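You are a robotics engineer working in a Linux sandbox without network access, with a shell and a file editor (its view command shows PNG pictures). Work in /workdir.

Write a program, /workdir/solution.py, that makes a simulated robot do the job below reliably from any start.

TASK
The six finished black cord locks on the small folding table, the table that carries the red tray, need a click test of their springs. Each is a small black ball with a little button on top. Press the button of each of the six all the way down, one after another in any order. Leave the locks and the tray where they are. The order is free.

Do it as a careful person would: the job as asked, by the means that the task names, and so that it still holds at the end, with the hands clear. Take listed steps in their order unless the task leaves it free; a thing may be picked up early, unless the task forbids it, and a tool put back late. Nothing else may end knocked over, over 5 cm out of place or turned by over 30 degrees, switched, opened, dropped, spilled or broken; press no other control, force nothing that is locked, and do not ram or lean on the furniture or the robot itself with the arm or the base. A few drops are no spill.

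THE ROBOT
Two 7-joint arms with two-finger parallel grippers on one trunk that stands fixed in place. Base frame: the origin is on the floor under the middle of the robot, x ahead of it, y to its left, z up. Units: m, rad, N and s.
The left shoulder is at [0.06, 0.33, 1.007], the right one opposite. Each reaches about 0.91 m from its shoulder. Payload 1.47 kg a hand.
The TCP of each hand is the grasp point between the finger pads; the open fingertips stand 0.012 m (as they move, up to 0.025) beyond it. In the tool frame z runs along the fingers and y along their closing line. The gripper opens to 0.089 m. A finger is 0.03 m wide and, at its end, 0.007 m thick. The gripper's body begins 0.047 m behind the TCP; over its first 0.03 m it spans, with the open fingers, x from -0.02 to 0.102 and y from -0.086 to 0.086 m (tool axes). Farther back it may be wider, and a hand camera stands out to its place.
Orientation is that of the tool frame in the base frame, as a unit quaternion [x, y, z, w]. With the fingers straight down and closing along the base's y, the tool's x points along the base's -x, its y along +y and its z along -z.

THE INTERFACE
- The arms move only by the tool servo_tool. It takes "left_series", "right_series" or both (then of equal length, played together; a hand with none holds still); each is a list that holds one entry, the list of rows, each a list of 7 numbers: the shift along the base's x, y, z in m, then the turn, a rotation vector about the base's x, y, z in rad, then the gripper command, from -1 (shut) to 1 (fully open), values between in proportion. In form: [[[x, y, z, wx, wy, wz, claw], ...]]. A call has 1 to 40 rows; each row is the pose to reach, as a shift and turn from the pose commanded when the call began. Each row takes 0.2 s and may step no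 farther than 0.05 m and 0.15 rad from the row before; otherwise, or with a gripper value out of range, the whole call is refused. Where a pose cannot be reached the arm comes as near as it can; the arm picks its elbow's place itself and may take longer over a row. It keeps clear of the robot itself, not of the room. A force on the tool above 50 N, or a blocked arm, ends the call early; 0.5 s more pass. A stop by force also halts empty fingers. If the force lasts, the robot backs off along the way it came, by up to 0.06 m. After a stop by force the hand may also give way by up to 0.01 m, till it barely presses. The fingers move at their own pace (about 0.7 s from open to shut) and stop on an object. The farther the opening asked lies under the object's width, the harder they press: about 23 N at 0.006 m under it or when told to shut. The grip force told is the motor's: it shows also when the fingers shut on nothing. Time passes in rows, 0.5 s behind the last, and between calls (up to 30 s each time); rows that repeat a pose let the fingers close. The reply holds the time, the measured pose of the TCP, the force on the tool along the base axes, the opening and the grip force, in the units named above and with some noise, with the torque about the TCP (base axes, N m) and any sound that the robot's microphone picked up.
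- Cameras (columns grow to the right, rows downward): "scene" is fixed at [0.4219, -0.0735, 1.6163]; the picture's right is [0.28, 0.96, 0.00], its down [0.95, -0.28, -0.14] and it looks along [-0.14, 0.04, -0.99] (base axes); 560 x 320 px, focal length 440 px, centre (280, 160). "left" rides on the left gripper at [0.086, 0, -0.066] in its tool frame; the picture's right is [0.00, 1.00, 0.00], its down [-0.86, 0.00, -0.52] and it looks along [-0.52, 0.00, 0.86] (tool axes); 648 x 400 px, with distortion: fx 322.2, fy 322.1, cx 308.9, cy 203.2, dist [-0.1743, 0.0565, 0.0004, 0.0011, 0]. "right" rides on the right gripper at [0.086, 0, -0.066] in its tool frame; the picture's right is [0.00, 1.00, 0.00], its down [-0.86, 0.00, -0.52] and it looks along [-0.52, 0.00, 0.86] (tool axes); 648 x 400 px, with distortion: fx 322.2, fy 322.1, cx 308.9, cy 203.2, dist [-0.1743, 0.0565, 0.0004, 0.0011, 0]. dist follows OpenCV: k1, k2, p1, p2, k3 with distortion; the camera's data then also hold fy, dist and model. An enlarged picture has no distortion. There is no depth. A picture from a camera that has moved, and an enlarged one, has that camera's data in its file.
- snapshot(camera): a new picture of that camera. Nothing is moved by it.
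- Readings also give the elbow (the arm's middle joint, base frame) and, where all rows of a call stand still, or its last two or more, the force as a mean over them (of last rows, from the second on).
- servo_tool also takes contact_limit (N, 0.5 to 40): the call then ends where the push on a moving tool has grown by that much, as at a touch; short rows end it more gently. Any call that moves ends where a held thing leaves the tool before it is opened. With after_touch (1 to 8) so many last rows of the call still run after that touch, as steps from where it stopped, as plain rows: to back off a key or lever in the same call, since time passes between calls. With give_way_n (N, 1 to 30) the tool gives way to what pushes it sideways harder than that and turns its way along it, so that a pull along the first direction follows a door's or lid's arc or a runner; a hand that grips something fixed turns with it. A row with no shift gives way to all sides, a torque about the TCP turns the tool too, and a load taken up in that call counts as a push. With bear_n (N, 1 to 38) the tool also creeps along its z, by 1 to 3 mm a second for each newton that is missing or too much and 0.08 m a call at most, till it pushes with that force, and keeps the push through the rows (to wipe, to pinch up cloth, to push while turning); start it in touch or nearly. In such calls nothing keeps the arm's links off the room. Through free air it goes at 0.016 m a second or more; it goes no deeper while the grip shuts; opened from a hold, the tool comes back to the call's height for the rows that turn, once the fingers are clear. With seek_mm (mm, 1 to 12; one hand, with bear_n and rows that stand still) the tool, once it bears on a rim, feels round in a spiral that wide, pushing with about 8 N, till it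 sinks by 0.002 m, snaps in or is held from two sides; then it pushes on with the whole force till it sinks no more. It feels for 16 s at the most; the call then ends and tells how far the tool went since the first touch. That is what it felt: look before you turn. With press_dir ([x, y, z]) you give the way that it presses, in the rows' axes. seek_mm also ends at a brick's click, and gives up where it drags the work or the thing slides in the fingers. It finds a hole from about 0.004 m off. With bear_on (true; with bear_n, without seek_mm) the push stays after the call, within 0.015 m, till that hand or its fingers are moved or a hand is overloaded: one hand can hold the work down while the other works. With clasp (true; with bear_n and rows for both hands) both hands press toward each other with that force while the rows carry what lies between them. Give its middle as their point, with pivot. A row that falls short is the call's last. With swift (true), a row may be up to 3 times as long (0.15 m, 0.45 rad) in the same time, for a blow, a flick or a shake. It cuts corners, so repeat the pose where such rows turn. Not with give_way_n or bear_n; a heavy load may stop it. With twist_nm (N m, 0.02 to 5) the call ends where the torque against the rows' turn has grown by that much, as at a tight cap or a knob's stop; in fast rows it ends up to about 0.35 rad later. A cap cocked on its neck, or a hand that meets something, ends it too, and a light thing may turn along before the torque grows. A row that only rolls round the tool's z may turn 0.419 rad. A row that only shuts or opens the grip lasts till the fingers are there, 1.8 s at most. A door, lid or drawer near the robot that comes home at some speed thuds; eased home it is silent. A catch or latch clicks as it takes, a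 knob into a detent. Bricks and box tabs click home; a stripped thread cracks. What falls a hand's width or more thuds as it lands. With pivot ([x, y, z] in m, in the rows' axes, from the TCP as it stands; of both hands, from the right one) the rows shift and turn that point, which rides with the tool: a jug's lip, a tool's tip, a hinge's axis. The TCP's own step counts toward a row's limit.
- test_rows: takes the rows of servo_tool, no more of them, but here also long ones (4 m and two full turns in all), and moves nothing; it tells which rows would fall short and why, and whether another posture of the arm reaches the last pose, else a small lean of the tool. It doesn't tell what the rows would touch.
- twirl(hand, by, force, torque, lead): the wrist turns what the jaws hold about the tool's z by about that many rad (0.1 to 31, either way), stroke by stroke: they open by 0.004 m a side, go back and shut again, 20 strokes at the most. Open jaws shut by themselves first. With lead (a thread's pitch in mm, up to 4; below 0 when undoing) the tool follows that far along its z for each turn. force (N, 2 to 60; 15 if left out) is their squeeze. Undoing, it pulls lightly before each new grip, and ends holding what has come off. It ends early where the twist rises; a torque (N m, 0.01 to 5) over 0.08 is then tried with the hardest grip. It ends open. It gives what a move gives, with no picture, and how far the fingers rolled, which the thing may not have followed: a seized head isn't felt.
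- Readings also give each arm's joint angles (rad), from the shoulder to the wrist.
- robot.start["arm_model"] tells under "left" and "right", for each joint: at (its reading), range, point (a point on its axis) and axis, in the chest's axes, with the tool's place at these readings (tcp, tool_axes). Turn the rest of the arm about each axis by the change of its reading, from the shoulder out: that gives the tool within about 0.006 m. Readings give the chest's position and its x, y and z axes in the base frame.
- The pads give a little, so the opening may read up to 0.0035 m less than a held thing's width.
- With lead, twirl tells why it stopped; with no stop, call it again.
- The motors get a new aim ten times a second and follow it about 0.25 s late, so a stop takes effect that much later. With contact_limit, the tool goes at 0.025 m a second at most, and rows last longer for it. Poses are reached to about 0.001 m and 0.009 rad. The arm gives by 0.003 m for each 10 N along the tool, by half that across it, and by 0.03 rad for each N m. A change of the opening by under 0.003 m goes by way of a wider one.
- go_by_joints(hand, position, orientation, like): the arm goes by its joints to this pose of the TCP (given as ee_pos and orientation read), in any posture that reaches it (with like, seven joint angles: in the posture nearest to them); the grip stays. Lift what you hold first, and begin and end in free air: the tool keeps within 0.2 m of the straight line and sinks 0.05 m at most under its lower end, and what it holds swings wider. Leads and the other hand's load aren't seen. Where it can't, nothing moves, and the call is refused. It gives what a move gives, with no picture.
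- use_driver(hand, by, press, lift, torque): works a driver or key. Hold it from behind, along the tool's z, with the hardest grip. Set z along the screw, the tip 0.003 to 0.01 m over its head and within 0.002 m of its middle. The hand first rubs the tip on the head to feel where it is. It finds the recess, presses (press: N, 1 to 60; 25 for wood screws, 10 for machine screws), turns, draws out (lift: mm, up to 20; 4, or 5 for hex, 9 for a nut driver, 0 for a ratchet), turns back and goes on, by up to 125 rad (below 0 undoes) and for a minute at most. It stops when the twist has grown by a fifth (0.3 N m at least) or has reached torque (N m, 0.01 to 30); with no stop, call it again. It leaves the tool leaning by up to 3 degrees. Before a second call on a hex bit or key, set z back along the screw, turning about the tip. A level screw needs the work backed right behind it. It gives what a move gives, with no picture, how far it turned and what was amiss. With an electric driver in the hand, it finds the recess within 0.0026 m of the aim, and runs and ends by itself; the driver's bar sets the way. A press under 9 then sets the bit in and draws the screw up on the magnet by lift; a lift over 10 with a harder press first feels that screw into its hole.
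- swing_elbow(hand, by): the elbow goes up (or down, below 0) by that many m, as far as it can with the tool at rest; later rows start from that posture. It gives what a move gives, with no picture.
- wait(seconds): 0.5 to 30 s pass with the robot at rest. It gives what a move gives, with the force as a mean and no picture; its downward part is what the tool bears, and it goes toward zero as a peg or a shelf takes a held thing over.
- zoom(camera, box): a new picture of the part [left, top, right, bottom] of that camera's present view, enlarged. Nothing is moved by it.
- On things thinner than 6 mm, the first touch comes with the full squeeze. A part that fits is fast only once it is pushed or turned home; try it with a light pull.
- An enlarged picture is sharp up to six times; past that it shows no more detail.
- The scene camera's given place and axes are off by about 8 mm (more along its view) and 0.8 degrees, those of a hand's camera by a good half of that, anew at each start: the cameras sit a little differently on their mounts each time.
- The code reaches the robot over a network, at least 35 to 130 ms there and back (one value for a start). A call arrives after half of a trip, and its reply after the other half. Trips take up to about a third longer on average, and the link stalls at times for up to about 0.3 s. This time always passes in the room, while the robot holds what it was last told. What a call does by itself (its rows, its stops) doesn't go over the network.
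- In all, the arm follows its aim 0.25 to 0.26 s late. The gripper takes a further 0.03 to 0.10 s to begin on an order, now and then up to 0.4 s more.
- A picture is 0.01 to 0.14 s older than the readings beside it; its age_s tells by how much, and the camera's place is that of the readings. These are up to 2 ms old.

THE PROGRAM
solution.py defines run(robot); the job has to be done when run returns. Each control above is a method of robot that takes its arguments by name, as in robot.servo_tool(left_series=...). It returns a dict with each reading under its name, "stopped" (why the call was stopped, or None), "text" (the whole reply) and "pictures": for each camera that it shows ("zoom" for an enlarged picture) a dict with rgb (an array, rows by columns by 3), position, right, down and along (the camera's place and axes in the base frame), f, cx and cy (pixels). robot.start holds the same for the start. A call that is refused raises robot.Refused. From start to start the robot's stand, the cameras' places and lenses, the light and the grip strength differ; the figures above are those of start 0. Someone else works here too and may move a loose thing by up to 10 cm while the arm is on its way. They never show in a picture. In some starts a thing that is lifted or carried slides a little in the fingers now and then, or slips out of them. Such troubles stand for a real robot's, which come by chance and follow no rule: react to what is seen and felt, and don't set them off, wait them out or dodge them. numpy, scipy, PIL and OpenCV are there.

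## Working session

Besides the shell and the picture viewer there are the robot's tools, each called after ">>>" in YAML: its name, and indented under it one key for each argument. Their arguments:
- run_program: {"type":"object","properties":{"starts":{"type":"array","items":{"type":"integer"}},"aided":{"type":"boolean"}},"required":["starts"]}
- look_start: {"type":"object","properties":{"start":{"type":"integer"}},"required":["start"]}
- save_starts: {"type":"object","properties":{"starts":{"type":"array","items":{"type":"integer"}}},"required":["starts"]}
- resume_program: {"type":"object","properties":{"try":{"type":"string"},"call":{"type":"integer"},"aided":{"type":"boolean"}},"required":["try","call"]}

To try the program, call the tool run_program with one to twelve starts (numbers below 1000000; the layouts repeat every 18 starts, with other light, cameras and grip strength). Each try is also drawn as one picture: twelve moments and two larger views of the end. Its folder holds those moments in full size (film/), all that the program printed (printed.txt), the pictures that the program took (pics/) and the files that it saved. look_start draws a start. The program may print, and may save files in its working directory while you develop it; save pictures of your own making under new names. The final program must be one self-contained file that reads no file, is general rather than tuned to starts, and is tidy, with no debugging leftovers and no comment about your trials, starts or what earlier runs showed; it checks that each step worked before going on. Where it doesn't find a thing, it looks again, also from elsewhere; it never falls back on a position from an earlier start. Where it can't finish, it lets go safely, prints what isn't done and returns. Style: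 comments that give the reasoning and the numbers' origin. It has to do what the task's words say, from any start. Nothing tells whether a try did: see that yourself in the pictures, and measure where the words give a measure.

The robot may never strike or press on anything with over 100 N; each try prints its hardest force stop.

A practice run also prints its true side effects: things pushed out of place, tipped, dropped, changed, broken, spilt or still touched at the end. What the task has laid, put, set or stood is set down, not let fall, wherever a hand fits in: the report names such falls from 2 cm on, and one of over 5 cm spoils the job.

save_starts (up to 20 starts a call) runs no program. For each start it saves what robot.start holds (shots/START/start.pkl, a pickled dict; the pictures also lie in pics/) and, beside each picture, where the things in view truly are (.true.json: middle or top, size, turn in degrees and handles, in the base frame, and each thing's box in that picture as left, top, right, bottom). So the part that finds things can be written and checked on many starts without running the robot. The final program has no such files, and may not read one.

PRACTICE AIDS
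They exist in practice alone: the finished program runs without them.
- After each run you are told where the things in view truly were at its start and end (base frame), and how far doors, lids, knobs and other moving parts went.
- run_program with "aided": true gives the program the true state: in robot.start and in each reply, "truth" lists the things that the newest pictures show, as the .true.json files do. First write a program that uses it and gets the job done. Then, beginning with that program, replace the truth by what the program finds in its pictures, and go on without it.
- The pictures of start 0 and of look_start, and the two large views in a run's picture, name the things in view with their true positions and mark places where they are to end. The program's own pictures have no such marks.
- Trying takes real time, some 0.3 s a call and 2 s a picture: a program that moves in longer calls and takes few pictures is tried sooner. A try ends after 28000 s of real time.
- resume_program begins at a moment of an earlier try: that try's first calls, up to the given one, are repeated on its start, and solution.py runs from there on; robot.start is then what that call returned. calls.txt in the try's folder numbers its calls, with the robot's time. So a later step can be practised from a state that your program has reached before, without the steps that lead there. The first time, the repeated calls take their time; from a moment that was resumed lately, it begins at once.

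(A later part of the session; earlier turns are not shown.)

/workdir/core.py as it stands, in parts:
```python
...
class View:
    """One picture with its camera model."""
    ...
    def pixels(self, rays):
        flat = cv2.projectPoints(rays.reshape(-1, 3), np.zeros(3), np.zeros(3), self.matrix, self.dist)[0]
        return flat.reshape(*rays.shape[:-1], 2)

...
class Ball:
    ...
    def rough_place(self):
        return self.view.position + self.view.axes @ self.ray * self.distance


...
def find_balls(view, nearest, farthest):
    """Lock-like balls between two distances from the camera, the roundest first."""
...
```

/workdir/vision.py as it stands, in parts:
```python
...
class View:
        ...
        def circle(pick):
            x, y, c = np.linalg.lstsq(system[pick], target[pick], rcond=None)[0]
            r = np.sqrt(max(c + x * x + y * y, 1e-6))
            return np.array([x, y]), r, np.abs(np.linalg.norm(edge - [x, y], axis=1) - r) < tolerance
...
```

>>> run_program:
  starts: [1,6,15,16,17]
  aided: true

```text
start 1: the program ran to its end; ended at 116 s after 68 calls; force stops 0; side effects: black lock was pushed out of place; picture: runs/008_start1/film.png
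truly, at the start (base frame, m): captive push button middle [0.453, 0.073, 0.679], slid to -0.0 (shut 0.0, open 0.003); captive push button middle [0.426, 0.041, 0.679], slid to -0.0 (shut 0.0, open 0.003); captive push button middle [0.459, 0.04, 0.679], slid to -0.0 (shut 0.0, open 0.003); captive push button middle [0.419, 0.075, 0.679], slid to -0.0 (shut 0.0, open 0.003); captive push button middle [0.488, 0.075, 0.68], slid to -0.0 (shut 0.0, open 0.003); captive push button middle [0.453, 0.111, 0.679], slid to -0.0 (shut 0.0, open 0.003); cord lock middle [0.453, 0.111, 0.672], turned 162.0 degrees; cord lock middle [0.488, 0.075, 0.672], turned 178.0 degrees; red tray middle [0.454, 0.076, 0.685], turned 48.0 degrees; cord lock middle [0.459, 0.04, 0.672], turned 177.0 degrees; cord lock middle [0.453, 0.073, 0.672], turned -171.0 degrees; cord lock middle [0.419, 0.075, 0.672], turned 138.0 degrees; cord lock middle [0.426, 0.041, 0.672], turned 123.0 degrees; folding table middle [0.495, 0.12, 0.33], turned 45.0 degrees; kitchen scale middle [0.389, 0.686, 0.709], turned -135.0 degrees
truly, at the end (base frame, m): captive push button middle [0.453, 0.075, 0.679], slid to -0.0 (shut 0.0, open 0.003); captive push button middle [0.426, 0.041, 0.679], slid to -0.0 (shut 0.0, open 0.003); captive push button middle [0.542, 0.097, 0.68], slid to -0.0 (shut 0.0, open 0.003); captive push button middle [0.419, 0.074, 0.679], slid to -0.0 (shut 0.0, open 0.003); captive push button middle [0.488, 0.075, 0.68], slid to -0.0 (shut 0.0, open 0.003); captive push button middle [0.454, 0.111, 0.679], slid to -0.0 (shut 0.0, open 0.003); red tray middle [0.454, 0.076, 0.685], turned 48.0 degrees; cord lock middle [0.453, 0.075, 0.672], turned -171.0 degrees; cord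 lock middle [0.454, 0.111, 0.672], turned 162.0 degrees; cord lock middle [0.419, 0.074, 0.672], turned 138.0 degrees; cord lock middle [0.489, 0.075, 0.672], turned 178.0 degrees; cord lock middle [0.426, 0.041, 0.672], turned 123.0 degrees; cord lock middle [0.542, 0.097, 0.672], turned 170.0 degrees; folding table middle [0.495, 0.12, 0.33], turned 45.0 degrees
truly, parts that move: captive push button slides from 0 (shut) to 3 (open) mm: -0 at the start, -0 to 3.4 on the way, -0 at the end
SCENARIO tested_corner
tray [0.4573 0.0784 0.6658]
cal [6, 6, 6, 6, 6] [ 3.  -1.8  2.1  3.6  5.  -0.2] 0.6727
[0.454 0.073 0.673] yaw 2.54 31.2 True z=0.7053 c=0 F=7.6 off=[-0.2  0.3] now=0.0034
[0.459 0.04  0.673] yaw 2.54 41.2 True z=0.7053 c=0 F=7.5 off=[-0.3  1.2] now=0.0034
[0.426 0.041 0.673] yaw 2.54 51.3 True z=0.7051 c=0 F=7.1 off=[0.2 0.9] now=0.0034
HARNESS moved [0.4594 0.0405 0.672 ] to [0.5413 0.0983 0.672 ]
[0.419 0.075 0.673] yaw 2.54 86.9 True z=0.7050 c=0 F=7.0 off=[-0.9  0.1] now=0.0034
[0.453 0.112 0.673] yaw 2.54 97.0 True z=0.7053 c=0 F=7.2 off=[0.8 1.3] now=0.0034
Something has been moved; the locks were found anew.
[0.488 0.075 0.673] yaw 2.54 113.3 True z=0.7052 c=0 F=7.6 off=[0.1 0.4] now=0.0034
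6 of 6 buttons pressed to the stop, each with a click.

start 6: the program ran to its end; ended at 468 s after 300 calls; force stops 0; side effects: black lock was pushed out of place; picture: runs/008_start6/film.png
truly, at the start (base frame, m): captive push button middle [0.453, -0.068, 0.679], slid to -0.0 (shut 0.0, open 0.003); captive push button middle [0.426, -0.1, 0.679], slid to -0.0 (shut 0.0, open 0.003); captive push button middle [0.459, -0.101, 0.679], slid to -0.0 (shut 0.0, open 0.003); captive push button middle [0.419, -0.067, 0.679], slid to -0.0 (shut 0.0, open 0.003); captive push button middle [0.488, -0.066, 0.68], slid to -0.0 (shut 0.0, open 0.003); captive push button middle [0.453, -0.03, 0.679], slid to -0.0 (shut 0.0, open 0.003); cord lock middle [0.453, -0.03, 0.672], turned 162.0 degrees; cord lock middle [0.488, -0.066, 0.672], turned 178.0 degrees; red tray middle [0.454, -0.065, 0.685], turned 48.0 degrees; cord lock middle [0.453, -0.068, 0.672], turned -171.0 degrees; cord lock middle [0.419, -0.067, 0.672], turned 138.0 degrees; cord lock middle [0.459, -0.101, 0.672], turned 177.0 degrees; cord lock middle [0.426, -0.1, 0.672], turned 123.0 degrees; folding table middle [0.495, -0.021, 0.33], turned 45.0 degrees
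truly, at the end (base frame, m): captive push button middle [0.454, -0.067, 0.679], slid to -0.0 (shut 0.0, open 0.003); captive push button middle [0.427, -0.098, 0.679], slid to -0.0 (shut 0.0, open 0.003); captive push button middle [0.461, -0.1, 0.679], slid to -0.0 (shut 0.0, open 0.003); captive push button middle [0.419, -0.066, 0.679], slid to -0.0 (shut 0.0, open 0.003); captive push button middle [0.547, -0.122, 0.676], slid to -0.0 (shut 0.0, open 0.003); captive push button middle [0.453, -0.03, 0.679], slid to -0.0 (shut 0.0, open 0.003); red tray middle [0.454, -0.065, 0.685], turned 48.0 degrees; cord lock middle [0.454, -0.068, 0.672], turned -171.0 degrees; cord lock middle [0.461, -0.1, 0.672], turned 177.0 degrees; cord lock middle [0.453, -0.03, 0.672], turned 162.0 degrees; cord lock middle [0.547, -0.122, 0.668], turned 170.0 degrees; cord lock middle [0.427, -0.098, 0.672], turned 123.0 degrees; cord lock middle [0.419, -0.066, 0.672], turned 138.0 degrees; folding table middle [0.495, -0.021, 0.33], turned 45.0 degrees
truly, parts that move: captive push button slides from 0 (shut) to 3 (open) mm: -0 at the start, -0 to 3.4 on the way, -0 at the end
SCENARIO out
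tray [ 0.4663 -0.069   0.6544]
cal [6, 6, 6, 6, 6] [ -0.3  -1.7  -3.6 -10.1   1.4  -6.2] 0.6727
[ 0.454 -0.069  0.673] yaw 2.54 30.7 True z=0.7051 c=0 F=7.5 off=[ 0.9 -0.7] now=0.0034
HARNESS moved [ 0.4883 -0.0667  0.672 ] to [ 0.5476 -0.1224  0.668 ]
[ 0.46  -0.101  0.673] yaw 2.54 64.0 True z=0.7053 c=0 F=7.7 off=[-0.4  0.4] now=0.0034
[ 0.426 -0.1    0.673] yaw 2.54 73.9 True z=0.7051 c=0 F=7.2 off=[-0.1 -0.4] now=0.0034
[ 0.419 -0.067  0.673] yaw 2.54 83.7 True z=0.7050 c=0 F=7.3 off=[-0.3  0.8] now=0.0034
[ 0.453 -0.03   0.673] yaw 2.54 93.5 True z=0.7052 c=0 F=7.8 off=[0.1 0.5] now=0.0034
Something has been moved; the locks were found anew.
Something has been moved; the locks were found anew.
Starting with a fresh look, as only 5 locks are to be seen.
cal [5, 5, 5, 5, 5] [-1.3 -1.2 -3.7 -6.   3.1 -6.3] 0.6721
Something has been moved; the locks were found anew.
Starting with a fresh look, as only 5 locks are to be seen.
cal [5, 5, 5, 5, 5] [-0.5 -0.6 -3.  -3.6 -1.3 -4.6] 0.672
Starting with a fresh look, as only 5 locks are to be seen.
cal [5, 5, 5, 5, 5] [ -0.3  -2.   -4.1 -11.    0.3  -4.5] 0.6725
Something has been moved; the locks were found anew.
Starting with a fresh look, as only 5 locks are to be seen.
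cal [5, 5, 5, 5, 5] [-0.5 -1.3 -3.8 -7.8  0.8 -5.4] 0.6728
Something has been moved; the locks were found anew.
Starting with a fresh look, as only 5 locks are to be seen.
cal [5, 5, 5, 5, 5] [-0.5 -1.  -3.1 -6.7 -0.5 -6.5] 0.6726
Something has been moved; the locks were found anew.
Something has been moved; the locks were found anew.
Starting with a fresh look, as only 5 locks are to be seen.
5 of 6 buttons pressed to the stop, each with a click.
Not done: 1 of the locks were not found.

start 15: the program ran to its end; ended at 92 s after 58 calls; force stops 0; side effects: none; picture: runs/008_start15/film.png
truly, at the start (base frame, m): captive push button middle [0.453, 0.002, 0.679], slid to -0.0 (shut 0.0, open 0.003); captive push button middle [0.426, -0.029, 0.679], slid to -0.0 (shut 0.0, open 0.003); captive push button middle [0.459, -0.03, 0.679], slid to -0.0 (shut 0.0, open 0.003); captive push button middle [0.488, 0.004, 0.68], slid to -0.0 (shut 0.0, open 0.003); captive push button middle [0.453, 0.04, 0.679], slid to -0.0 (shut 0.0, open 0.003); cord lock middle [0.459, -0.03, 0.672], turned 177.0 degrees; cord lock middle [0.453, 0.04, 0.672], turned 162.0 degrees; cord lock middle [0.488, 0.004, 0.672], turned 178.0 degrees; cord lock middle [0.426, -0.029, 0.672], turned 123.0 degrees; cord lock middle [0.453, 0.002, 0.672], turned -171.0 degrees; red tray middle [0.454, 0.005, 0.685], turned 48.0 degrees; cord lock middle [0.419, 0.004, 0.672], turned 138.0 degrees; folding table middle [0.495, 0.049, 0.33], turned 45.0 degrees; kitchen scale middle [0.389, 0.615, 0.709], turned -135.0 degrees
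truly, at the end (base frame, m): captive push button middle [0.455, 0.003, 0.679], slid to -0.0 (shut 0.0, open 0.003); captive push button middle [0.427, -0.029, 0.679], slid to -0.0 (shut 0.0, open 0.003); captive push button middle [0.461, -0.03, 0.679], slid to -0.0 (shut 0.0, open 0.003); captive push button middle [0.419, 0.005, 0.679], slid to -0.0 (shut 0.0, open 0.003); captive push button middle [0.488, 0.005, 0.68], slid to -0.0 (shut 0.0, open 0.003); captive push button middle [0.454, 0.041, 0.679], slid to -0.0 (shut 0.0, open 0.003); red tray middle [0.454, 0.006, 0.685], turned 48.0 degrees; cord lock middle [0.419, 0.005, 0.672], turned 138.0 degrees; cord lock middle [0.455, 0.003, 0.672], turned -171.0 degrees; cord lock middle [0.427, -0.029, 0.672], turned 123.0 degrees; cord lock middle [0.454, 0.041, 0.672], turned 162.0 degrees; cord lock middle [0.461, -0.03, 0.672], turned 177.0 degrees; cord lock middle [0.488, 0.005, 0.672], turned 178.0 degrees; folding table middle [0.495, 0.049, 0.33], turned 45.0 degrees; kitchen scale middle [0.389, 0.615, 0.709], turned -135.0 degrees; captive push button middle [0.684, 0.683, 0.724], slid to -0.0 (shut 0.0, open 0.003)
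truly, parts that move: captive push button slides from 0 (shut) to 3 (open) mm: -0 at the start, -0 to 3.4 on the way, -0 at the end
SCENARIO blind
tray [ 0.4553 -0.0098  0.6448]
cal [6, 6, 6, 6, 6] [ 2.3 -2.7 -0.5  3.6 -7.3 -2.7] 0.6723
[0.453 0.001 0.672] yaw 2.54 37.8 True z=0.7051 c=0 F=7.5 off=[-0.7 -1.6] now=0.0034
[ 0.459 -0.031  0.672] yaw 2.54 47.8 True z=0.7052 c=0 F=7.4 off=[-1.  -1.4] now=0.0034
[ 0.426 -0.03   0.672] yaw 2.54 58.9 True z=0.7051 c=0 F=7.6 off=[-1.1 -1. ] now=0.0034
[0.418 0.003 0.672] yaw 2.54 70.1 True z=0.7051 c=0 F=7.6 off=[-0.1 -0.6] now=0.0034
[0.453 0.04  0.672] yaw 2.54 80.1 True z=0.7050 c=0 F=7.2 off=[-1.5 -1.1] now=0.0034
[0.488 0.004 0.672] yaw 2.54 90.0 True z=0.7052 c=0 F=7.4 off=[-0.9 -0.7] now=0.0034
6 of 6 buttons pressed to the stop, each with a click.

start 16: the program ran to its end; ended at 121 s after 67 calls; force stops 0; side effects: black lock was pushed out of place; picture: runs/008_start16/film.png
truly, at the start (base frame, m): captive push button middle [0.453, 0.002, 0.679], slid to -0.0 (shut 0.0, open 0.003); captive push button middle [0.426, -0.029, 0.679], slid to -0.0 (shut 0.0, open 0.003); captive push button middle [0.459, -0.03, 0.679], slid to -0.0 (shut 0.0, open 0.003); captive push button middle [0.419, 0.004, 0.679], slid to -0.0 (shut 0.0, open 0.003); captive push button middle [0.488, 0.004, 0.68], slid to -0.0 (shut 0.0, open 0.003); captive push button middle [0.453, 0.04, 0.679], slid to -0.0 (shut 0.0, open 0.003); cord lock middle [0.426, -0.029, 0.672], turned 123.0 degrees; cord lock middle [0.459, -0.03, 0.672], turned 177.0 degrees; cord lock middle [0.419, 0.004, 0.672], turned 138.0 degrees; cord lock middle [0.453, 0.002, 0.672], turned -171.0 degrees; red tray middle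 [0.454, 0.005, 0.685], turned 48.0 degrees; cord lock middle [0.488, 0.004, 0.672], turned 178.0 degrees; cord lock middle [0.453, 0.04, 0.672], turned 162.0 degrees; folding table middle [0.495, 0.05, 0.33], turned 45.0 degrees
truly, at the end (base frame, m): captive push button middle [0.454, 0.002, 0.679], slid to -0.0 (shut 0.0, open 0.003); captive push button middle [0.427, -0.031, 0.679], slid to -0.0 (shut 0.0, open 0.003); captive push button middle [0.46, -0.031, 0.679], slid to -0.0 (shut 0.0, open 0.003); captive push button middle [0.419, 0.003, 0.679], slid to -0.0 (shut 0.0, open 0.003); captive push button middle [0.488, 0.003, 0.68], slid to -0.0 (shut 0.0, open 0.003); captive push button middle [0.466, 0.095, 0.679], slid to -0.0 (shut 0.0, open 0.003); red tray middle [0.454, 0.005, 0.685], turned 48.0 degrees; cord lock middle [0.454, 0.002, 0.672], turned -171.0 degrees; cord lock middle [0.419, 0.003, 0.672], turned 138.0 degrees; cord lock middle [0.427, -0.031, 0.672], turned 123.0 degrees; cord lock middle [0.46, -0.031, 0.672], turned 177.0 degrees; cord lock middle [0.488, 0.003, 0.672], turned 178.0 degrees; cord lock middle [0.466, 0.095, 0.672], turned -95.0 degrees; folding table middle [0.495, 0.05, 0.33], turned 45.0 degrees
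truly, parts that move: captive push button slides from 0 (shut) to 3 (open) mm: -0 at the start, -0 to 3.4 on the way, -0 at the end
SCENARIO corner2
tray [0.4739 0.003  0.6826]
cal [6, 6, 6, 6, 6] [ 1.8 -2.   5.3  3.1  1.2 -2.9] 0.6724
[0.455 0.002 0.672] yaw -2.54 30.7 True z=0.7052 c=0 F=7.3 off=[0.9 0. ] now=0.0034
HARNESS moved [0.4538 0.0407 0.672 ] to [0.4655 0.0955 0.672 ]
[ 0.461 -0.03   0.672] yaw -2.54 72.0 True z=0.7053 c=0 F=7.4 off=[ 1.3 -0.3] now=0.0034
[ 0.427 -0.03   0.672] yaw -2.54 81.9 True z=0.7050 c=0 F=7.5 off=[1.1 0.9] now=0.0034
[0.42  0.004 0.672] yaw -2.54 91.9 True z=0.7049 c=0 F=7.7 off=[1.8 0.1] now=0.0034
Something has been moved; the locks were found anew.
[0.489 0.004 0.672] yaw -2.54 107.9 True z=0.7052 c=0 F=7.4 off=[1.5 0.1] now=0.0034
[0.467 0.094 0.672] yaw -2.69 118.2 True z=0.7051 c=0 F=7.8 off=[0.7 0.1] now=0.0034
6 of 6 buttons pressed to the stop, each with a click.

start 17: the program ran to its end; ended at 152 s after 87 calls; force stops 0; side effects: neighbour tray was pushed out of place; neighbour tray was to be left alone; picture: runs/008_start17/film.png
truly, at the start (base frame, m): captive push button middle [0.453, 0.002, 0.679], slid to -0.0 (shut 0.0, open 0.003); captive push button middle [0.426, -0.029, 0.679], slid to -0.0 (shut 0.0, open 0.003); captive push button middle [0.459, -0.03, 0.679], slid to -0.0 (shut 0.0, open 0.003); captive push button middle [0.419, 0.004, 0.679], slid to -0.0 (shut 0.0, open 0.003); captive push button middle [0.488, 0.004, 0.68], slid to -0.0 (shut 0.0, open 0.003); captive push button middle [0.453, 0.04, 0.679], slid to -0.0 (shut 0.0, open 0.003); cord lock middle [0.453, 0.04, 0.672], turned 162.0 degrees; cord lock middle [0.488, 0.004, 0.672], turned 178.0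 degrees; cord lock middle [0.426, -0.029, 0.672], turned 123.0 degrees; red tray middle [0.454, 0.005, 0.685], turned 48.0 degrees; cord lock middle [0.459, -0.03, 0.672], turned 177.0 degrees; cord lock middle [0.453, 0.002, 0.672], turned -171.0 degrees; cord lock middle [0.419, 0.004, 0.672], turned 138.0 degrees; folding table middle [0.495, 0.05, 0.33], turned 45.0 degrees
truly, at the end (base frame, m): captive push button middle [0.487, 0.039, 0.679], slid to -0.0 (shut 0.0, open 0.003); captive push button middle [0.459, 0.009, 0.679], slid to -0.0 (shut 0.0, open 0.003); captive push button middle [0.493, 0.007, 0.68], slid to -0.0 (shut 0.0, open 0.003); captive push button middle [0.452, 0.042, 0.679], slid to -0.0 (shut 0.0, open 0.003); captive push button middle [0.52, 0.041, 0.68], slid to -0.0 (shut 0.0, open 0.003); captive push button middle [0.487, 0.078, 0.679], slid to -0.0 (shut 0.0, open 0.003); red tray middle [0.487, 0.044, 0.685], turned 46.0 degrees; cord lock middle [0.459, 0.009, 0.672], turned 122.0 degrees; cord lock middle [0.452, 0.042, 0.672], turned 137.0 degrees; cord lock middle [0.487, 0.039, 0.672], turned -172.0 degrees; cord lock middle [0.493, 0.007, 0.672], turned 175.0 degrees; cord lock middle [0.52, 0.041, 0.672], turned 176.0 degrees; cord lock middle [0.487, 0.078, 0.672], turned 160.0 degrees; folding table middle [0.495, 0.05, 0.33], turned 45.0 degrees
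truly, parts that move: captive push button slides from 0 (shut) to 3 (open) mm: -0 at the start, -0 to 3.4 on the way, -0 at the end
SCENARIO late_tray
tray [0.4537 0.0061 0.6433]
cal [6, 6, 6, 6, 6] [-0.6  0.9  5.2  3.7 -3.4 -4. ] 0.673
[0.454 0.004 0.673] yaw -2.54 30.5 True z=0.7050 c=0 F=7.1 off=[0.6 1.4] now=0.0034
[0.489 0.006 0.673] yaw -2.54 40.5 True z=0.7053 c=0 F=7.4 off=[1.3 1. ] now=0.0034
HARNESS dragged the tray
[ 0.46  -0.029  0.673] yaw -2.54 75.6 False z=0.6975 c=0 F=-0.0 off=[  1.7 -38.8] now=-0.0
Starting with a fresh look, as the lock at [ 0.46  -0.029  0.673] gave no click and stop.
cal [6, 6, 6, 6, 6] [-2.3  0.3  4.9 -0.4  2.9 -0.8] 0.6735
[0.452 0.043 0.674] yaw -2.54 104.5 True z=0.7052 c=0 F=7.0 off=[ 0.2 -0.5] now=0.0034
[0.459 0.009 0.674] yaw -2.54 115.8 True z=0.7052 c=0 F=7.2 off=[1.2 0.7] now=0.0034
[0.487 0.078 0.674] yaw -2.54 127.1 True z=0.7051 c=0 F=7.9 off=[0.5 0. ] now=0.0034
[0.521 0.041 0.674] yaw -2.54 138.2 True z=0.7055 c=0 F=6.8 off=[0.8 0.4] now=0.0034
[0.493 0.008 0.674] yaw -2.54 149.4 True z=0.7051 c=0 F=7.5 off=[1.1 0.5] now=0.0034
6 of 6 buttons pressed to the stop, each with a click.
```

```bash
cd /workdir && diff <(head -n $(wc -l < core.py) solution.py) core.py && echo same && ls runs/008_start6 && cat > t7.py <<'EOF'
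import pickle, numpy as np, cv2
from PIL import Image
import core as C
log=[l for l in pickle.load(open('runs/008_start6/log.pkl','rb')) if l['tag'].startswith('snapshot')]
print(len(log))
tiles=[]
for k in range(12,20):
    v=C.View(log[k]['pic']); im=log[k]['pic']['rgb'].copy()
    balls=C.find_balls(v,0.11,0.6)
    p=v.pixels(v.axes.T@(np.array([0.547,-0.122,0.668])-v.position))
    cv2.circle(im,tuple(np.round(p).astype(int).tolist()),25,(0,255,0),1)
    for b in balls: cv2.circle(im,tuple(v.pixels(b.ray).round().astype(int).tolist()),3,(0,255,255),-1)
    print(k,len(balls),[(b.rough_place().round(3).tolist(),round(b.roundness,2)) for b in balls if not b.on_red])
    tiles.append(im)
Image.fromarray(np.vstack([np.hstack(tiles[0:2]),np.hstack(tiles[2:4]),np.hstack(tiles[4:6])])).save('my/out6.png')
EOF
python t7.py
```

```text
same
calls.txt
film
film.png
log.pkl
pics
printed.txt
solution.py
131
12 5 []
13 5 []
14 5 []
15 5 []
16 5 []
17 5 []
18 5 []
19 6 [([0.554, -0.127, 0.646], np.float64(0.67))]
```

View /workdir/my/out6.png

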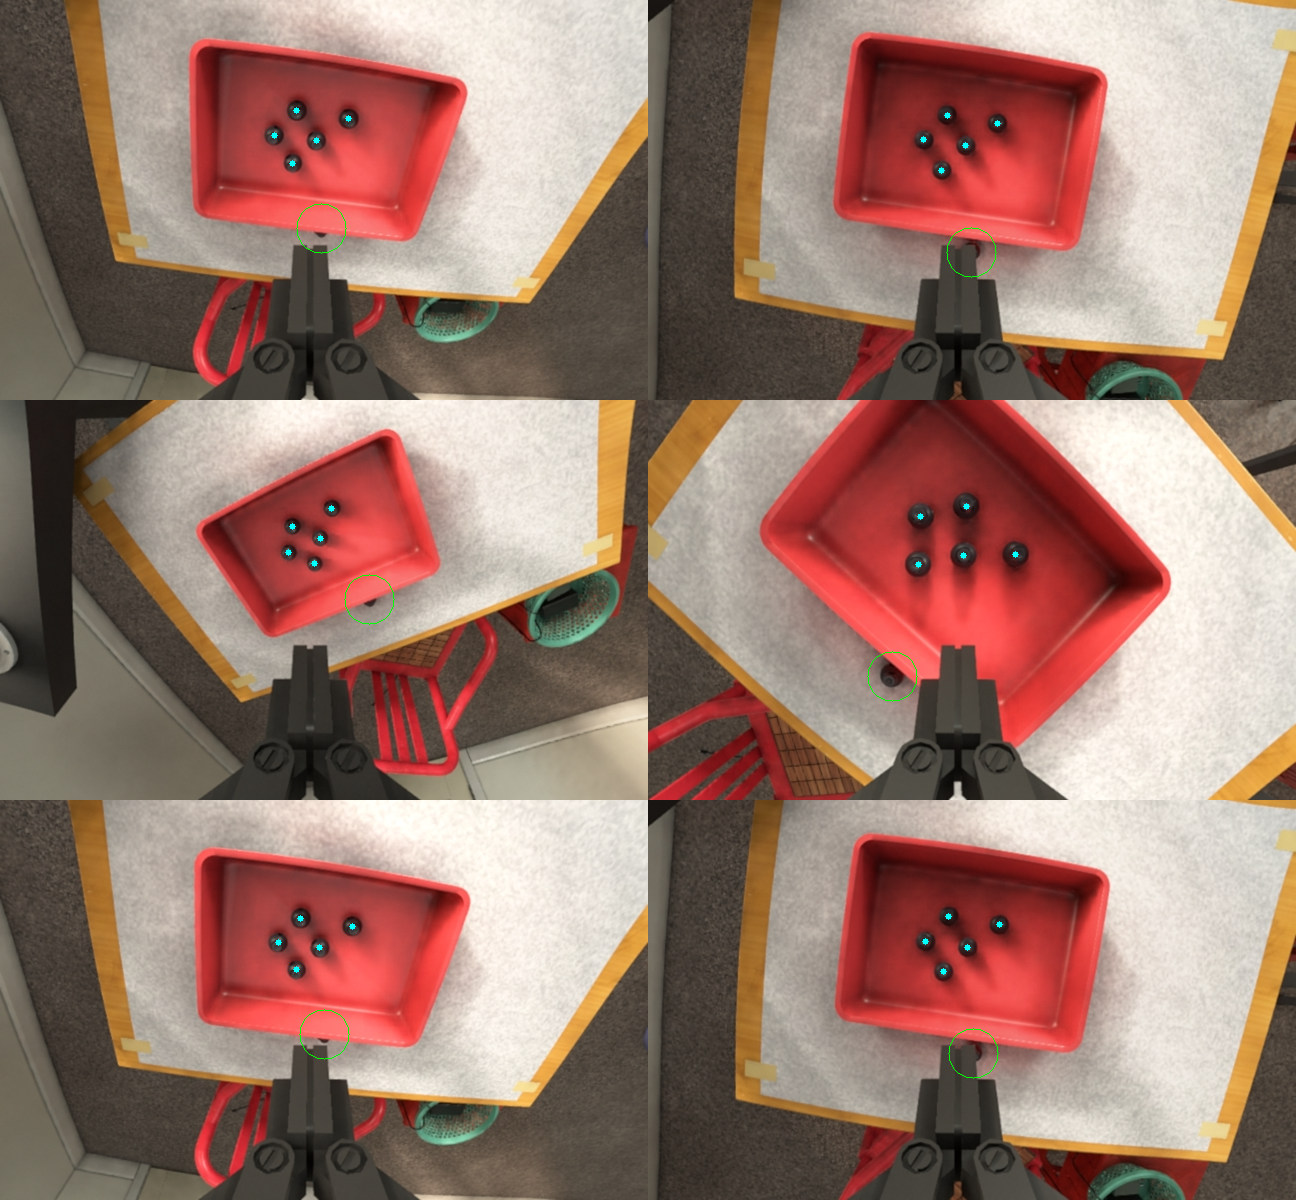

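```bash
cd /workdir && cp core.py solution.py && cp core.py core_v2.py && python -c "import solution" && echo ok
```

```text
ok
```

>>> run_program:
  starts: [101,202,303,404,505,606,707,808,909,1010]

```text
start 101: the program ran to its end; ended at 84 s after 55 calls; force stops 0; side effects: none; picture: runs/009_start101/film.png
truly, at the start (base frame, m): captive push button middle [0.453, 0.002, 0.679], slid to -0.0 (shut 0.0, open 0.003); captive push button middle [0.426, -0.029, 0.679], slid to -0.0 (shut 0.0, open 0.003); captive push button middle [0.459, -0.03, 0.679], slid to -0.0 (shut 0.0, open 0.003); captive push button middle [0.419, 0.004, 0.679], slid to -0.0 (shut 0.0, open 0.003); captive push button middle [0.488, 0.004, 0.68], slid to -0.0 (shut 0.0, open 0.003); captive push button middle [0.453, 0.04, 0.679], slid to -0.0 (shut 0.0, open 0.003); cord lock middle [0.459, -0.03, 0.672], turned 177.0 degrees; cord lock middle [0.426, -0.029, 0.672], turned 123.0 degrees; cord lock middle [0.488, 0.004, 0.672], turned 178.0 degrees; red tray middle [0.454, 0.005, 0.685], turned 48.0 degrees; cord lock middle [0.453, 0.002, 0.672], turned -171.0 degrees; cord lock middle [0.419, 0.004, 0.672], turned 138.0 degrees; cord lock middle [0.453, 0.04, 0.672], turned 162.0 degrees
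truly, at the end (base frame, m): captive push button middle [0.454, 0.001, 0.679], slid to -0.0 (shut 0.0, open 0.003); captive push button middle [0.426, -0.03, 0.679], slid to -0.0 (shut 0.0, open 0.003); captive push button middle [0.46, -0.031, 0.679], slid to -0.0 (shut 0.0, open 0.003); captive push button middle [0.42, 0.003, 0.679], slid to -0.0 (shut 0.0, open 0.003); captive push button middle [0.488, 0.004, 0.68], slid to -0.0 (shut 0.0, open 0.003); captive push button middle [0.454, 0.04, 0.679], slid to -0.0 (shut 0.0, open 0.003); red tray middle [0.454, 0.005, 0.685], turned 48.0 degrees; cord lock middle [0.426, -0.03, 0.672], turned 123.0 degrees; cord lock middle [0.42, 0.003, 0.672], turned 138.0 degrees; cord lock middle [0.454, 0.001, 0.672], turned -171.0 degrees; cord lock middle [0.46, -0.031, 0.672], turned 177.0 degrees; cord lock middle [0.454, 0.04, 0.672], turned 162.0 degrees; cord lock middle [0.488, 0.004, 0.672], turned 178.0 degrees; folding table middle [0.495, 0.049, 0.33], turned 45.0 degrees
truly, parts that move: captive push button slides from 0 (shut) to 3 (open) mm: -0 at the start, -0 to 3.4 on the way, -0 at the end
6 of 6 buttons pressed to the stop, each with a click.

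start 202: the program ran to its end; ended at 85 s after 55 calls; force stops 0; side effects: none; picture: runs/009_start202/film.png
truly, at the start (base frame, m): captive push button middle [0.453, 0.073, 0.679], slid to -0.0 (shut 0.0, open 0.003); captive push button middle [0.426, 0.041, 0.679], slid to -0.0 (shut 0.0, open 0.003); captive push button middle [0.459, 0.04, 0.679], slid to -0.0 (shut 0.0, open 0.003); captive push button middle [0.419, 0.075, 0.679], slid to -0.0 (shut 0.0, open 0.003); captive push button middle [0.488, 0.075, 0.68], slid to -0.0 (shut 0.0, open 0.003); captive push button middle [0.453, 0.111, 0.679], slid to -0.0 (shut 0.0, open 0.003); cord lock middle [0.459, 0.04, 0.672], turned 177.0 degrees; cord lock middle [0.488, 0.075, 0.672], turned 178.0 degrees; cord lock middle [0.453, 0.111, 0.672], turned 162.0 degrees; cord lock middle [0.426, 0.041, 0.672], turned 123.0 degrees; cord lock middle [0.453, 0.073, 0.672], turned -171.0 degrees; red tray middle [0.454, 0.076, 0.685], turned 48.0 degrees; cord lock middle [0.419, 0.075, 0.672], turned 138.0 degrees; folding table middle [0.495, 0.12, 0.33], turned 45.0 degrees
truly, at the end (base frame, m): captive push button middle [0.454, 0.073, 0.679], slid to -0.0 (shut 0.0, open 0.003); captive push button middle [0.427, 0.041, 0.679], slid to -0.0 (shut 0.0, open 0.003); captive push button middle [0.459, 0.041, 0.679], slid to -0.0 (shut 0.0, open 0.003); captive push button middle [0.419, 0.074, 0.679], slid to -0.0 (shut 0.0, open 0.003); captive push button middle [0.489, 0.075, 0.68], slid to -0.0 (shut 0.0, open 0.003); captive push button middle [0.453, 0.11, 0.679], slid to -0.0 (shut 0.0, open 0.003); red tray middle [0.454, 0.076, 0.685], turned 48.0 degrees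; cord lock middle [0.427, 0.041, 0.672], turned 123.0 degrees; cord lock middle [0.419, 0.074, 0.672], turned 138.0 degrees; cord lock middle [0.454, 0.073, 0.672], turned -171.0 degrees; cord lock middle [0.459, 0.041, 0.672], turned 177.0 degrees; cord lock middle [0.453, 0.11, 0.672], turned 162.0 degrees; cord lock middle [0.489, 0.075, 0.672], turned 178.0 degrees; folding table middle [0.495, 0.12, 0.33], turned 45.0 degrees
truly, parts that move: captive push button slides from 0 (shut) to 3 (open) mm: -0 at the start, -0 to 3.4 on the way, -0 at the end
6 of 6 buttons pressed to the stop, each with a click.

start 303: the program ran to its end; ended at 89 s after 57 calls; force stops 0; side effects: none; picture: runs/009_start303/film.png
truly, at the start (base frame, m): captive push button middle [0.488, 0.004, 0.68], slid to -0.0 (shut 0.0, open 0.003); cord lock middle [0.459, -0.03, 0.672], turned 177.0 degrees; cord lock middle [0.488, 0.004, 0.672], turned 178.0 degrees; cord lock middle [0.426, -0.029, 0.672], turned 123.0 degrees; cord lock middle [0.453, 0.002, 0.672], turned -171.0 degrees; cord lock middle [0.453, 0.04, 0.672], turned 162.0 degrees; red tray middle [0.454, 0.005, 0.685], turned 48.0 degrees; cord lock middle [0.419, 0.004, 0.672], turned 138.0 degrees; folding table middle [0.495, 0.049, 0.33], turned 45.0 degrees
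truly, at the end (base frame, m): captive push button middle [0.455, 0.001, 0.679], slid to -0.0 (shut 0.0, open 0.003); captive push button middle [0.426, -0.03, 0.679], slid to -0.0 (shut 0.0, open 0.003); captive push button middle [0.46, -0.032, 0.679], slid to -0.0 (shut 0.0, open 0.003); captive push button middle [0.419, 0.003, 0.679], slid to -0.0 (shut 0.0, open 0.003); captive push button middle [0.489, 0.004, 0.68], slid to -0.0 (shut 0.0, open 0.003); captive push button middle [0.453, 0.04, 0.679], slid to -0.0 (shut 0.0, open 0.003); red tray middle [0.454, 0.005, 0.685], turned 48.0 degrees; cord lock middle [0.426, -0.03, 0.672], turned 123.0 degrees; cord lock middle [0.419, 0.003, 0.672], turned 138.0 degrees; cord lock middle [0.455, 0.001, 0.672], turned -171.0 degrees; cord lock middle [0.46, -0.032, 0.672], turned 177.0 degrees; cord lock middle [0.453, 0.04, 0.672], turned 162.0 degrees; cord lock middle [0.489, 0.004, 0.672], turned 178.0 degrees; folding table middle [0.495, 0.049, 0.33], turned 45.0 degrees
truly, parts that move: captive push button slides from 0 (shut) to 3 (open) mm: -0 at the start, -0 to 3.4 on the way, -0 at the end
6 of 6 buttons pressed to the stop, each with a click.

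start 404: the program ran to its end; ended at 84 s after 55 calls; force stops 0; side effects: none; picture: runs/009_start404/film.png
truly, at the start (base frame, m): captive push button middle [0.453, 0.002, 0.679], slid to -0.0 (shut 0.0, open 0.003); captive push button middle [0.426, -0.029, 0.679], slid to -0.0 (shut 0.0, open 0.003); captive push button middle [0.459, -0.03, 0.679], slid to -0.0 (shut 0.0, open 0.003); captive push button middle [0.419, 0.004, 0.679], slid to -0.0 (shut 0.0, open 0.003); captive push button middle [0.488, 0.004, 0.68], slid to -0.0 (shut 0.0, open 0.003); captive push button middle [0.453, 0.04, 0.679], slid to -0.0 (shut 0.0, open 0.003); cord lock middle [0.453, 0.04, 0.672], turned 162.0 degrees; cord lock middle [0.459, -0.03, 0.672], turned 177.0 degrees; cord lock middle [0.426, -0.029, 0.672], turned 123.0 degrees; cord lock middle [0.488, 0.004, 0.672], turned 178.0 degrees; red tray middle [0.454, 0.005, 0.685], turned 48.0 degrees; cord lock middle [0.453, 0.002, 0.672], turned -171.0 degrees; cord lock middle [0.419, 0.004, 0.672], turned 138.0 degrees; folding table middle [0.495, 0.049, 0.33], turned 45.0 degrees
truly, at the end (base frame, m): captive push button middle [0.454, 0.001, 0.679], slid to -0.0 (shut 0.0, open 0.003); captive push button middle [0.426, -0.03, 0.679], slid to -0.0 (shut 0.0, open 0.003); captive push button middle [0.461, -0.032, 0.679], slid to -0.0 (shut 0.0, open 0.003); captive push button middle [0.419, 0.004, 0.679], slid to -0.0 (shut 0.0, open 0.003); captive push button middle [0.488, 0.005, 0.68], slid to -0.0 (shut 0.0, open 0.003); captive push button middle [0.453, 0.039, 0.679], slid to -0.0 (shut 0.0, open 0.003); red tray middle [0.454, 0.005, 0.685], turned 48.0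 degrees; cord lock middle [0.426, -0.03, 0.672], turned 123.0 degrees; cord lock middle [0.419, 0.004, 0.672], turned 138.0 degrees; cord lock middle [0.454, 0.001, 0.672], turned -171.0 degrees; cord lock middle [0.461, -0.032, 0.672], turned 177.0 degrees; cord lock middle [0.453, 0.039, 0.672], turned 162.0 degrees; cord lock middle [0.488, 0.005, 0.672], turned 178.0 degrees; folding table middle [0.495, 0.049, 0.33], turned 45.0 degrees
truly, parts that move: captive push button slides from 0 (shut) to 3 (open) mm: -0 at the start, -0 to 3.4 on the way, -0 at the end
6 of 6 buttons pressed to the stop, each with a click.

start 505: the program ran to its end; ended at 89 s after 54 calls; force stops 0; side effects: none; picture: runs/009_start505/film.png
truly, at the start (base frame, m): captive push button middle [0.453, 0.073, 0.679], slid to -0.0 (shut 0.0, open 0.003); captive push button middle [0.426, 0.041, 0.679], slid to -0.0 (shut 0.0, open 0.003); captive push button middle [0.459, 0.04, 0.679], slid to -0.0 (shut 0.0, open 0.003); captive push button middle [0.419, 0.075, 0.679], slid to -0.0 (shut 0.0, open 0.003); captive push button middle [0.488, 0.075, 0.68], slid to -0.0 (shut 0.0, open 0.003); captive push button middle [0.453, 0.111, 0.679], slid to -0.0 (shut 0.0, open 0.003); cord lock middle [0.459, 0.04, 0.672], turned 177.0 degrees; cord lock middle [0.426, 0.041, 0.672], turned 123.0 degrees; cord lock middle [0.488, 0.075, 0.672], turned 178.0 degrees; red tray middle [0.454, 0.076, 0.685], turned 48.0 degrees; cord lock middle [0.453, 0.073, 0.672], turned -171.0 degrees; cord lock middle [0.419, 0.075, 0.672], turned 138.0 degrees; cord lock middle [0.453, 0.111, 0.672], turned 162.0 degrees; kitchen scale middle [0.389, 0.686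, 0.709], turned -135.0 degrees; folding table middle [0.495, 0.12, 0.33], turned 45.0 degrees
truly, at the end (base frame, m): captive push button middle [0.454, 0.072, 0.679], slid to -0.0 (shut 0.0, open 0.003); captive push button middle [0.426, 0.04, 0.679], slid to -0.0 (shut 0.0, open 0.003); captive push button middle [0.459, 0.039, 0.679], slid to -0.0 (shut 0.0, open 0.003); captive push button middle [0.419, 0.073, 0.679], slid to -0.0 (shut 0.0, open 0.003); captive push button middle [0.488, 0.074, 0.68], slid to -0.0 (shut 0.0, open 0.003); captive push button middle [0.453, 0.111, 0.679], slid to -0.0 (shut 0.0, open 0.003); red tray middle [0.454, 0.076, 0.685], turned 48.0 degrees; cord lock middle [0.426, 0.04, 0.672], turned 123.0 degrees; cord lock middle [0.419, 0.073, 0.672], turned 138.0 degrees; cord lock middle [0.454, 0.072, 0.672], turned -171.0 degrees; cord lock middle [0.459, 0.039, 0.672], turned 177.0 degrees; cord lock middle [0.488, 0.074, 0.672], turned 178.0 degrees; cord lock middle [0.453, 0.111, 0.672], turned 162.0 degrees; folding table middle [0.495, 0.12, 0.33], turned 45.0 degrees
truly, parts that move: captive push button slides from 0 (shut) to 3 (open) mm: -0 at the start, -0 to 3.4 on the way, -0 at the end
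6 of 6 buttons pressed to the stop, each with a click.

start 606: the program ran to its end; ended at 85 s after 55 calls; force stops 0; side effects: none; picture: runs/009_start606/film.png
truly, at the start (base frame, m): captive push button middle [0.453, 0.073, 0.679], slid to -0.0 (shut 0.0, open 0.003); captive push button middle [0.426, 0.041, 0.679], slid to -0.0 (shut 0.0, open 0.003); captive push button middle [0.459, 0.04, 0.679], slid to -0.0 (shut 0.0, open 0.003); captive push button middle [0.419, 0.075, 0.679], slid to -0.0 (shut 0.0, open 0.003); captive push button middle [0.488, 0.075, 0.68], slid to -0.0 (shut 0.0, open 0.003); captive push button middle [0.453, 0.111, 0.679], slid to -0.0 (shut 0.0, open 0.003); cord lock middle [0.453, 0.111, 0.672], turned 162.0 degrees; cord lock middle [0.459, 0.04, 0.672], turned 177.0 degrees; cord lock middle [0.426, 0.041, 0.672], turned 123.0 degrees; cord lock middle [0.488, 0.075, 0.672], turned 178.0 degrees; red tray middle [0.454, 0.076, 0.685], turned 48.0 degrees; cord lock middle [0.453, 0.073, 0.672], turned -171.0 degrees; cord lock middle [0.419, 0.075, 0.672], turned 138.0 degrees; folding table middle [0.495, 0.12, 0.33], turned 45.0 degrees; kitchen scale middle [0.389, 0.686, 0.709], turned -135.0 degrees
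truly, at the end (base frame, m): captive push button middle [0.454, 0.073, 0.679], slid to -0.0 (shut 0.0, open 0.003); captive push button middle [0.427, 0.041, 0.679], slid to -0.0 (shut 0.0, open 0.003); captive push button middle [0.459, 0.039, 0.679], slid to -0.0 (shut 0.0, open 0.003); captive push button middle [0.419, 0.074, 0.679], slid to -0.0 (shut 0.0, open 0.003); captive push button middle [0.488, 0.075, 0.68], slid to -0.0 (shut 0.0, open 0.003); captive push button middle [0.453, 0.111, 0.679], slid to -0.0 (shut 0.0, open 0.003); red tray middle [0.454, 0.076, 0.685], turned 48.0 degrees; cord lock middle [0.419, 0.074, 0.672], turned 138.0 degrees; cord lock middle [0.454, 0.073, 0.672], turned -171.0 degrees; cord lock middle [0.453, 0.111, 0.672], turned 162.0 degrees; cord lock middle [0.427, 0.041, 0.672], turned 123.0 degrees; cord lock middle [0.459, 0.039, 0.672], turned 177.0 degrees; cord lock middle [0.488, 0.075, 0.672], turned 178.0 degrees; folding table middle [0.495, 0.12, 0.33], turned 45.0 degrees
truly, parts that move: captive push button slides from 0 (shut) to 3 (open) mm: -0 at the start, -0 to 3.4 on the way, -0 at the end
6 of 6 buttons pressed to the stop, each with a click.

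start 707: the program ran to its end; ended at 83 s after 54 calls; force stops 0; side effects: none; picture: runs/009_start707/film.png
truly, at the start (base frame, m): captive push button middle [0.453, 0.002, 0.679], slid to -0.0 (shut 0.0, open 0.003); captive push button middle [0.426, -0.029, 0.679], slid to -0.0 (shut 0.0, open 0.003); captive push button middle [0.459, -0.03, 0.679], slid to -0.0 (shut 0.0, open 0.003); captive push button middle [0.419, 0.004, 0.679], slid to -0.0 (shut 0.0, open 0.003); captive push button middle [0.488, 0.004, 0.68], slid to -0.0 (shut 0.0, open 0.003); captive push button middle [0.453, 0.04, 0.679], slid to -0.0 (shut 0.0, open 0.003); cord lock middle [0.459, -0.03, 0.672], turned 177.0 degrees; cord lock middle [0.426, -0.029, 0.672], turned 123.0 degrees; cord lock middle [0.488, 0.004, 0.672], turned 178.0 degrees; cord lock middle [0.453, 0.002, 0.672], turned -171.0 degrees; red tray middle [0.454, 0.005, 0.685], turned 48.0 degrees; cord lock middle [0.419, 0.004, 0.672], turned 138.0 degrees; cord lock middle [0.453, 0.04, 0.672], turned 162.0 degrees; folding table middle [0.495, 0.049, 0.33], turned 45.0 degrees
truly, at the end (base frame, m): captive push button middle [0.455, 0.001, 0.679], slid to -0.0 (shut 0.0, open 0.003); captive push button middle [0.427, -0.03, 0.679], slid to -0.0 (shut 0.0, open 0.003); captive push button middle [0.46, -0.032, 0.679], slid to -0.0 (shut 0.0, open 0.003); captive push button middle [0.42, 0.003, 0.679], slid to -0.0 (shut 0.0, open 0.003); captive push button middle [0.488, 0.003, 0.68], slid to -0.0 (shut 0.0, open 0.003); captive push button middle [0.452, 0.04, 0.679], slid to -0.0 (shut 0.0, open 0.003); red tray middle [0.454, 0.005, 0.685], turned 48.0 degrees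; cord lock middle [0.42, 0.003, 0.672], turned 138.0 degrees; cord lock middle [0.427, -0.03, 0.672], turned 123.0 degrees; cord lock middle [0.455, 0.001, 0.672], turned -171.0 degrees; cord lock middle [0.461, -0.032, 0.672], turned 177.0 degrees; cord lock middle [0.452, 0.04, 0.672], turned 162.0 degrees; cord lock middle [0.488, 0.003, 0.672], turned 178.0 degrees; folding table middle [0.495, 0.049, 0.33], turned 45.0 degrees
truly, parts that move: captive push button slides from 0 (shut) to 3 (open) mm: -0 at the start, -0 to 3.4 on the way, -0 at the end
6 of 6 buttons pressed to the stop, each with a click.

start 808: the program ran to its end; ended at 81 s after 53 calls; force stops 0; side effects: none; picture: runs/009_start808/film.png
truly, at the start (base frame, m): captive push button middle [0.453, 0.002, 0.679], slid to -0.0 (shut 0.0, open 0.003); captive push button middle [0.426, -0.029, 0.679], slid to -0.0 (shut 0.0, open 0.003); captive push button middle [0.459, -0.03, 0.679], slid to -0.0 (shut 0.0, open 0.003); captive push button middle [0.419, 0.004, 0.679], slid to -0.0 (shut 0.0, open 0.003); captive push button middle [0.488, 0.004, 0.68], slid to -0.0 (shut 0.0, open 0.003); captive push button middle [0.453, 0.04, 0.679], slid to -0.0 (shut 0.0, open 0.003); cord lock middle [0.459, -0.03, 0.672], turned 177.0 degrees; cord lock middle [0.426, -0.029, 0.672], turned 123.0 degrees; cord lock middle [0.453, 0.04, 0.672], turned 162.0 degrees; cord lock middle [0.488, 0.004, 0.672], turned 178.0 degrees; cord lock middle [0.453, 0.002, 0.672], turned -171.0 degrees; red tray middle [0.454, 0.005, 0.685], turned 48.0 degrees; cord lock middle [0.419, 0.004, 0.672], turned 138.0 degrees; folding table middle [0.495, 0.049, 0.33],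 turned 45.0 degrees; kitchen scale middle [0.389, 0.615, 0.709], turned -135.0 degrees
truly, at the end (base frame, m): captive push button middle [0.454, 0.003, 0.679], slid to -0.0 (shut 0.0, open 0.003); captive push button middle [0.427, -0.028, 0.679], slid to -0.0 (shut 0.0, open 0.003); captive push button middle [0.46, -0.029, 0.679], slid to -0.0 (shut 0.0, open 0.003); captive push button middle [0.419, 0.005, 0.679], slid to -0.0 (shut 0.0, open 0.003); captive push button middle [0.488, 0.005, 0.68], slid to -0.0 (shut 0.0, open 0.003); captive push button middle [0.453, 0.04, 0.679], slid to -0.0 (shut 0.0, open 0.003); red tray middle [0.454, 0.006, 0.685], turned 48.0 degrees; cord lock middle [0.419, 0.005, 0.672], turned 138.0 degrees; cord lock middle [0.454, 0.003, 0.672], turned -171.0 degrees; cord lock middle [0.453, 0.04, 0.672], turned 162.0 degrees; cord lock middle [0.427, -0.028, 0.672], turned 123.0 degrees; cord lock middle [0.46, -0.029, 0.672], turned 177.0 degrees; cord lock middle [0.488, 0.005, 0.672], turned 178.0 degrees; folding table middle [0.495, 0.049, 0.33], turned 45.0 degrees; kitchen scale middle [0.389, 0.615, 0.709], turned -135.0 degrees; kitchen scale tare button middle [0.289, 0.637, 0.719], slid to -0.0 (shut 0.0, open 0.002)
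truly, parts that move: captive push button slides from 0 (shut) to 3 (open) mm: -0 at the start, -0 to 3.4 on the way, -0 at the end; kitchen scale tare button slides from 0 (shut) to 2 (open) mm: -0 at the start, -0 to -0 on the way, -0 at the end
6 of 6 buttons pressed to the stop, each with a click.

start 909: the program ran to its end; ended at 82 s after 53 calls; force stops 0; side effects: none; picture: runs/009_start909/film.png
truly, at the start (base frame, m): captive push button middle [0.453, -0.068, 0.679], slid to -0.0 (shut 0.0, open 0.003); captive push button middle [0.426, -0.1, 0.679], slid to -0.0 (shut 0.0, open 0.003); captive push button middle [0.459, -0.101, 0.679], slid to -0.0 (shut 0.0, open 0.003); captive push button middle [0.419, -0.067, 0.679], slid to -0.0 (shut 0.0, open 0.003); captive push button middle [0.488, -0.066, 0.68], slid to -0.0 (shut 0.0, open 0.003); captive push button middle [0.453, -0.03, 0.679], slid to -0.0 (shut 0.0, open 0.003); cord lock middle [0.459, -0.101, 0.672], turned 177.0 degrees; cord lock middle [0.426, -0.1, 0.672], turned 123.0 degrees; cord lock middle [0.488, -0.066, 0.672], turned 178.0 degrees; cord lock middle [0.453, -0.069, 0.672], turned -171.0 degrees; red tray middle [0.454, -0.065, 0.685], turned 48.0 degrees; cord lock middle [0.419, -0.067, 0.672], turned 138.0 degrees; cord lock middle [0.453, -0.03, 0.672], turned 162.0 degrees; folding table middle [0.495, -0.021, 0.33], turned 45.0 degrees
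truly, at the end (base frame, m): captive push button middle [0.454, -0.068, 0.679], slid to -0.0 (shut 0.0, open 0.003); captive push button middle [0.426, -0.1, 0.679], slid to -0.0 (shut 0.0, open 0.003); captive push button middle [0.46, -0.1, 0.679], slid to -0.0 (shut 0.0, open 0.003); captive push button middle [0.419, -0.066, 0.679], slid to -0.0 (shut 0.0, open 0.003); captive push button middle [0.489, -0.066, 0.68], slid to -0.0 (shut 0.0, open 0.003); captive push button middle [0.453, -0.029, 0.679], slid to -0.0 (shut 0.0, open 0.003); red tray middle [0.454, -0.065, 0.685], turned 48.0 degrees; cord lock middle [0.419, -0.066, 0.672], turned 138.0 degrees; cord lock middle [0.454, -0.068, 0.672], turned -171.0 degrees; cord lock middle [0.453, -0.029, 0.672], turned 162.0 degrees; cord lock middle [0.426, -0.1, 0.672], turned 123.0 degrees; cord lock middle [0.46, -0.1, 0.672], turned 177.0 degrees; cord lock middle [0.489, -0.066, 0.672], turned 178.0 degrees; folding table middle [0.495, -0.021, 0.33], turned 45.0 degrees; kitchen scale middle [0.389, 0.544, 0.709], turned -135.0 degrees; steel bowl middle [0.698, 0.642, 0.732], turned 45.0 degrees
truly, parts that move: captive push button slides from 0 (shut) to 3 (open) mm: -0 at the start, -0 to 3.4 on the way, -0 at the end
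6 of 6 buttons pressed to the stop, each with a click.

start 1010: the program ran to its end; ended at 85 s after 53 calls; force stops 0; side effects: none; picture: runs/009_start1010/film.png
truly, at the start (base frame, m): captive push button middle [0.453, 0.002, 0.679], slid to -0.0 (shut 0.0, open 0.003); captive push button middle [0.426, -0.029, 0.679], slid to -0.0 (shut 0.0, open 0.003); captive push button middle [0.459, -0.03, 0.679], slid to -0.0 (shut 0.0, open 0.003); captive push button middle [0.419, 0.004, 0.679], slid to -0.0 (shut 0.0, open 0.003); captive push button middle [0.488, 0.004, 0.68], slid to -0.0 (shut 0.0, open 0.003); captive push button middle [0.453, 0.04, 0.679], slid to -0.0 (shut 0.0, open 0.003); cord lock middle [0.453, 0.04, 0.672], turned 162.0 degrees; cord lock middle [0.459, -0.03, 0.672], turned 177.0 degrees; cord lock middle [0.488, 0.004, 0.672], turned 178.0 degrees; red tray middle [0.454, 0.005, 0.685], turned 48.0 degrees; cord lock middle [0.453, 0.002, 0.672], turned -171.0 degrees; cord lock middle [0.419, 0.004, 0.672], turned 138.0 degrees; cord lock middle [0.426, -0.029, 0.672], turned 123.0 degrees; folding table middle [0.495, 0.049, 0.33], turned 45.0 degrees; kitchen scale middle [0.389, 0.615, 0.709], turned -135.0 degrees
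truly, at the end (base frame, m): captive push button middle [0.454, 0.002, 0.679], slid to -0.0 (shut 0.0, open 0.003); captive push button middle [0.426, -0.03, 0.679], slid to -0.0 (shut 0.0, open 0.003); captive push button middle [0.46, -0.031, 0.679], slid to -0.0 (shut 0.0, open 0.003); captive push button middle [0.419, 0.003, 0.679], slid to -0.0 (shut 0.0, open 0.003); captive push button middle [0.488, 0.004, 0.68], slid to -0.0 (shut 0.0, open 0.003); captive push button middle [0.454, 0.039, 0.679], slid to -0.0 (shut 0.0, open 0.003); red tray middle [0.454, 0.005, 0.685], turned 48.0 degrees; cord lock middle [0.426, -0.03, 0.672], turned 123.0 degrees; cord lock middle [0.419, 0.003, 0.672], turned 138.0 degrees; cord lock middle [0.454, 0.002, 0.672], turned -171.0 degrees; cord lock middle [0.46, -0.031, 0.672], turned 177.0 degrees; cord lock middle [0.454, 0.039, 0.672], turned 162.0 degrees; cord lock middle [0.488, 0.004, 0.672], turned 178.0 degrees; folding table middle [0.495, 0.049, 0.33], turned 45.0 degrees
truly, parts that move: captive push button slides from 0 (shut) to 3 (open) mm: -0 at the start, -0 to 3.4 on the way, -0 at the end
6 of 6 buttons pressed to the stop, each with a click.
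```

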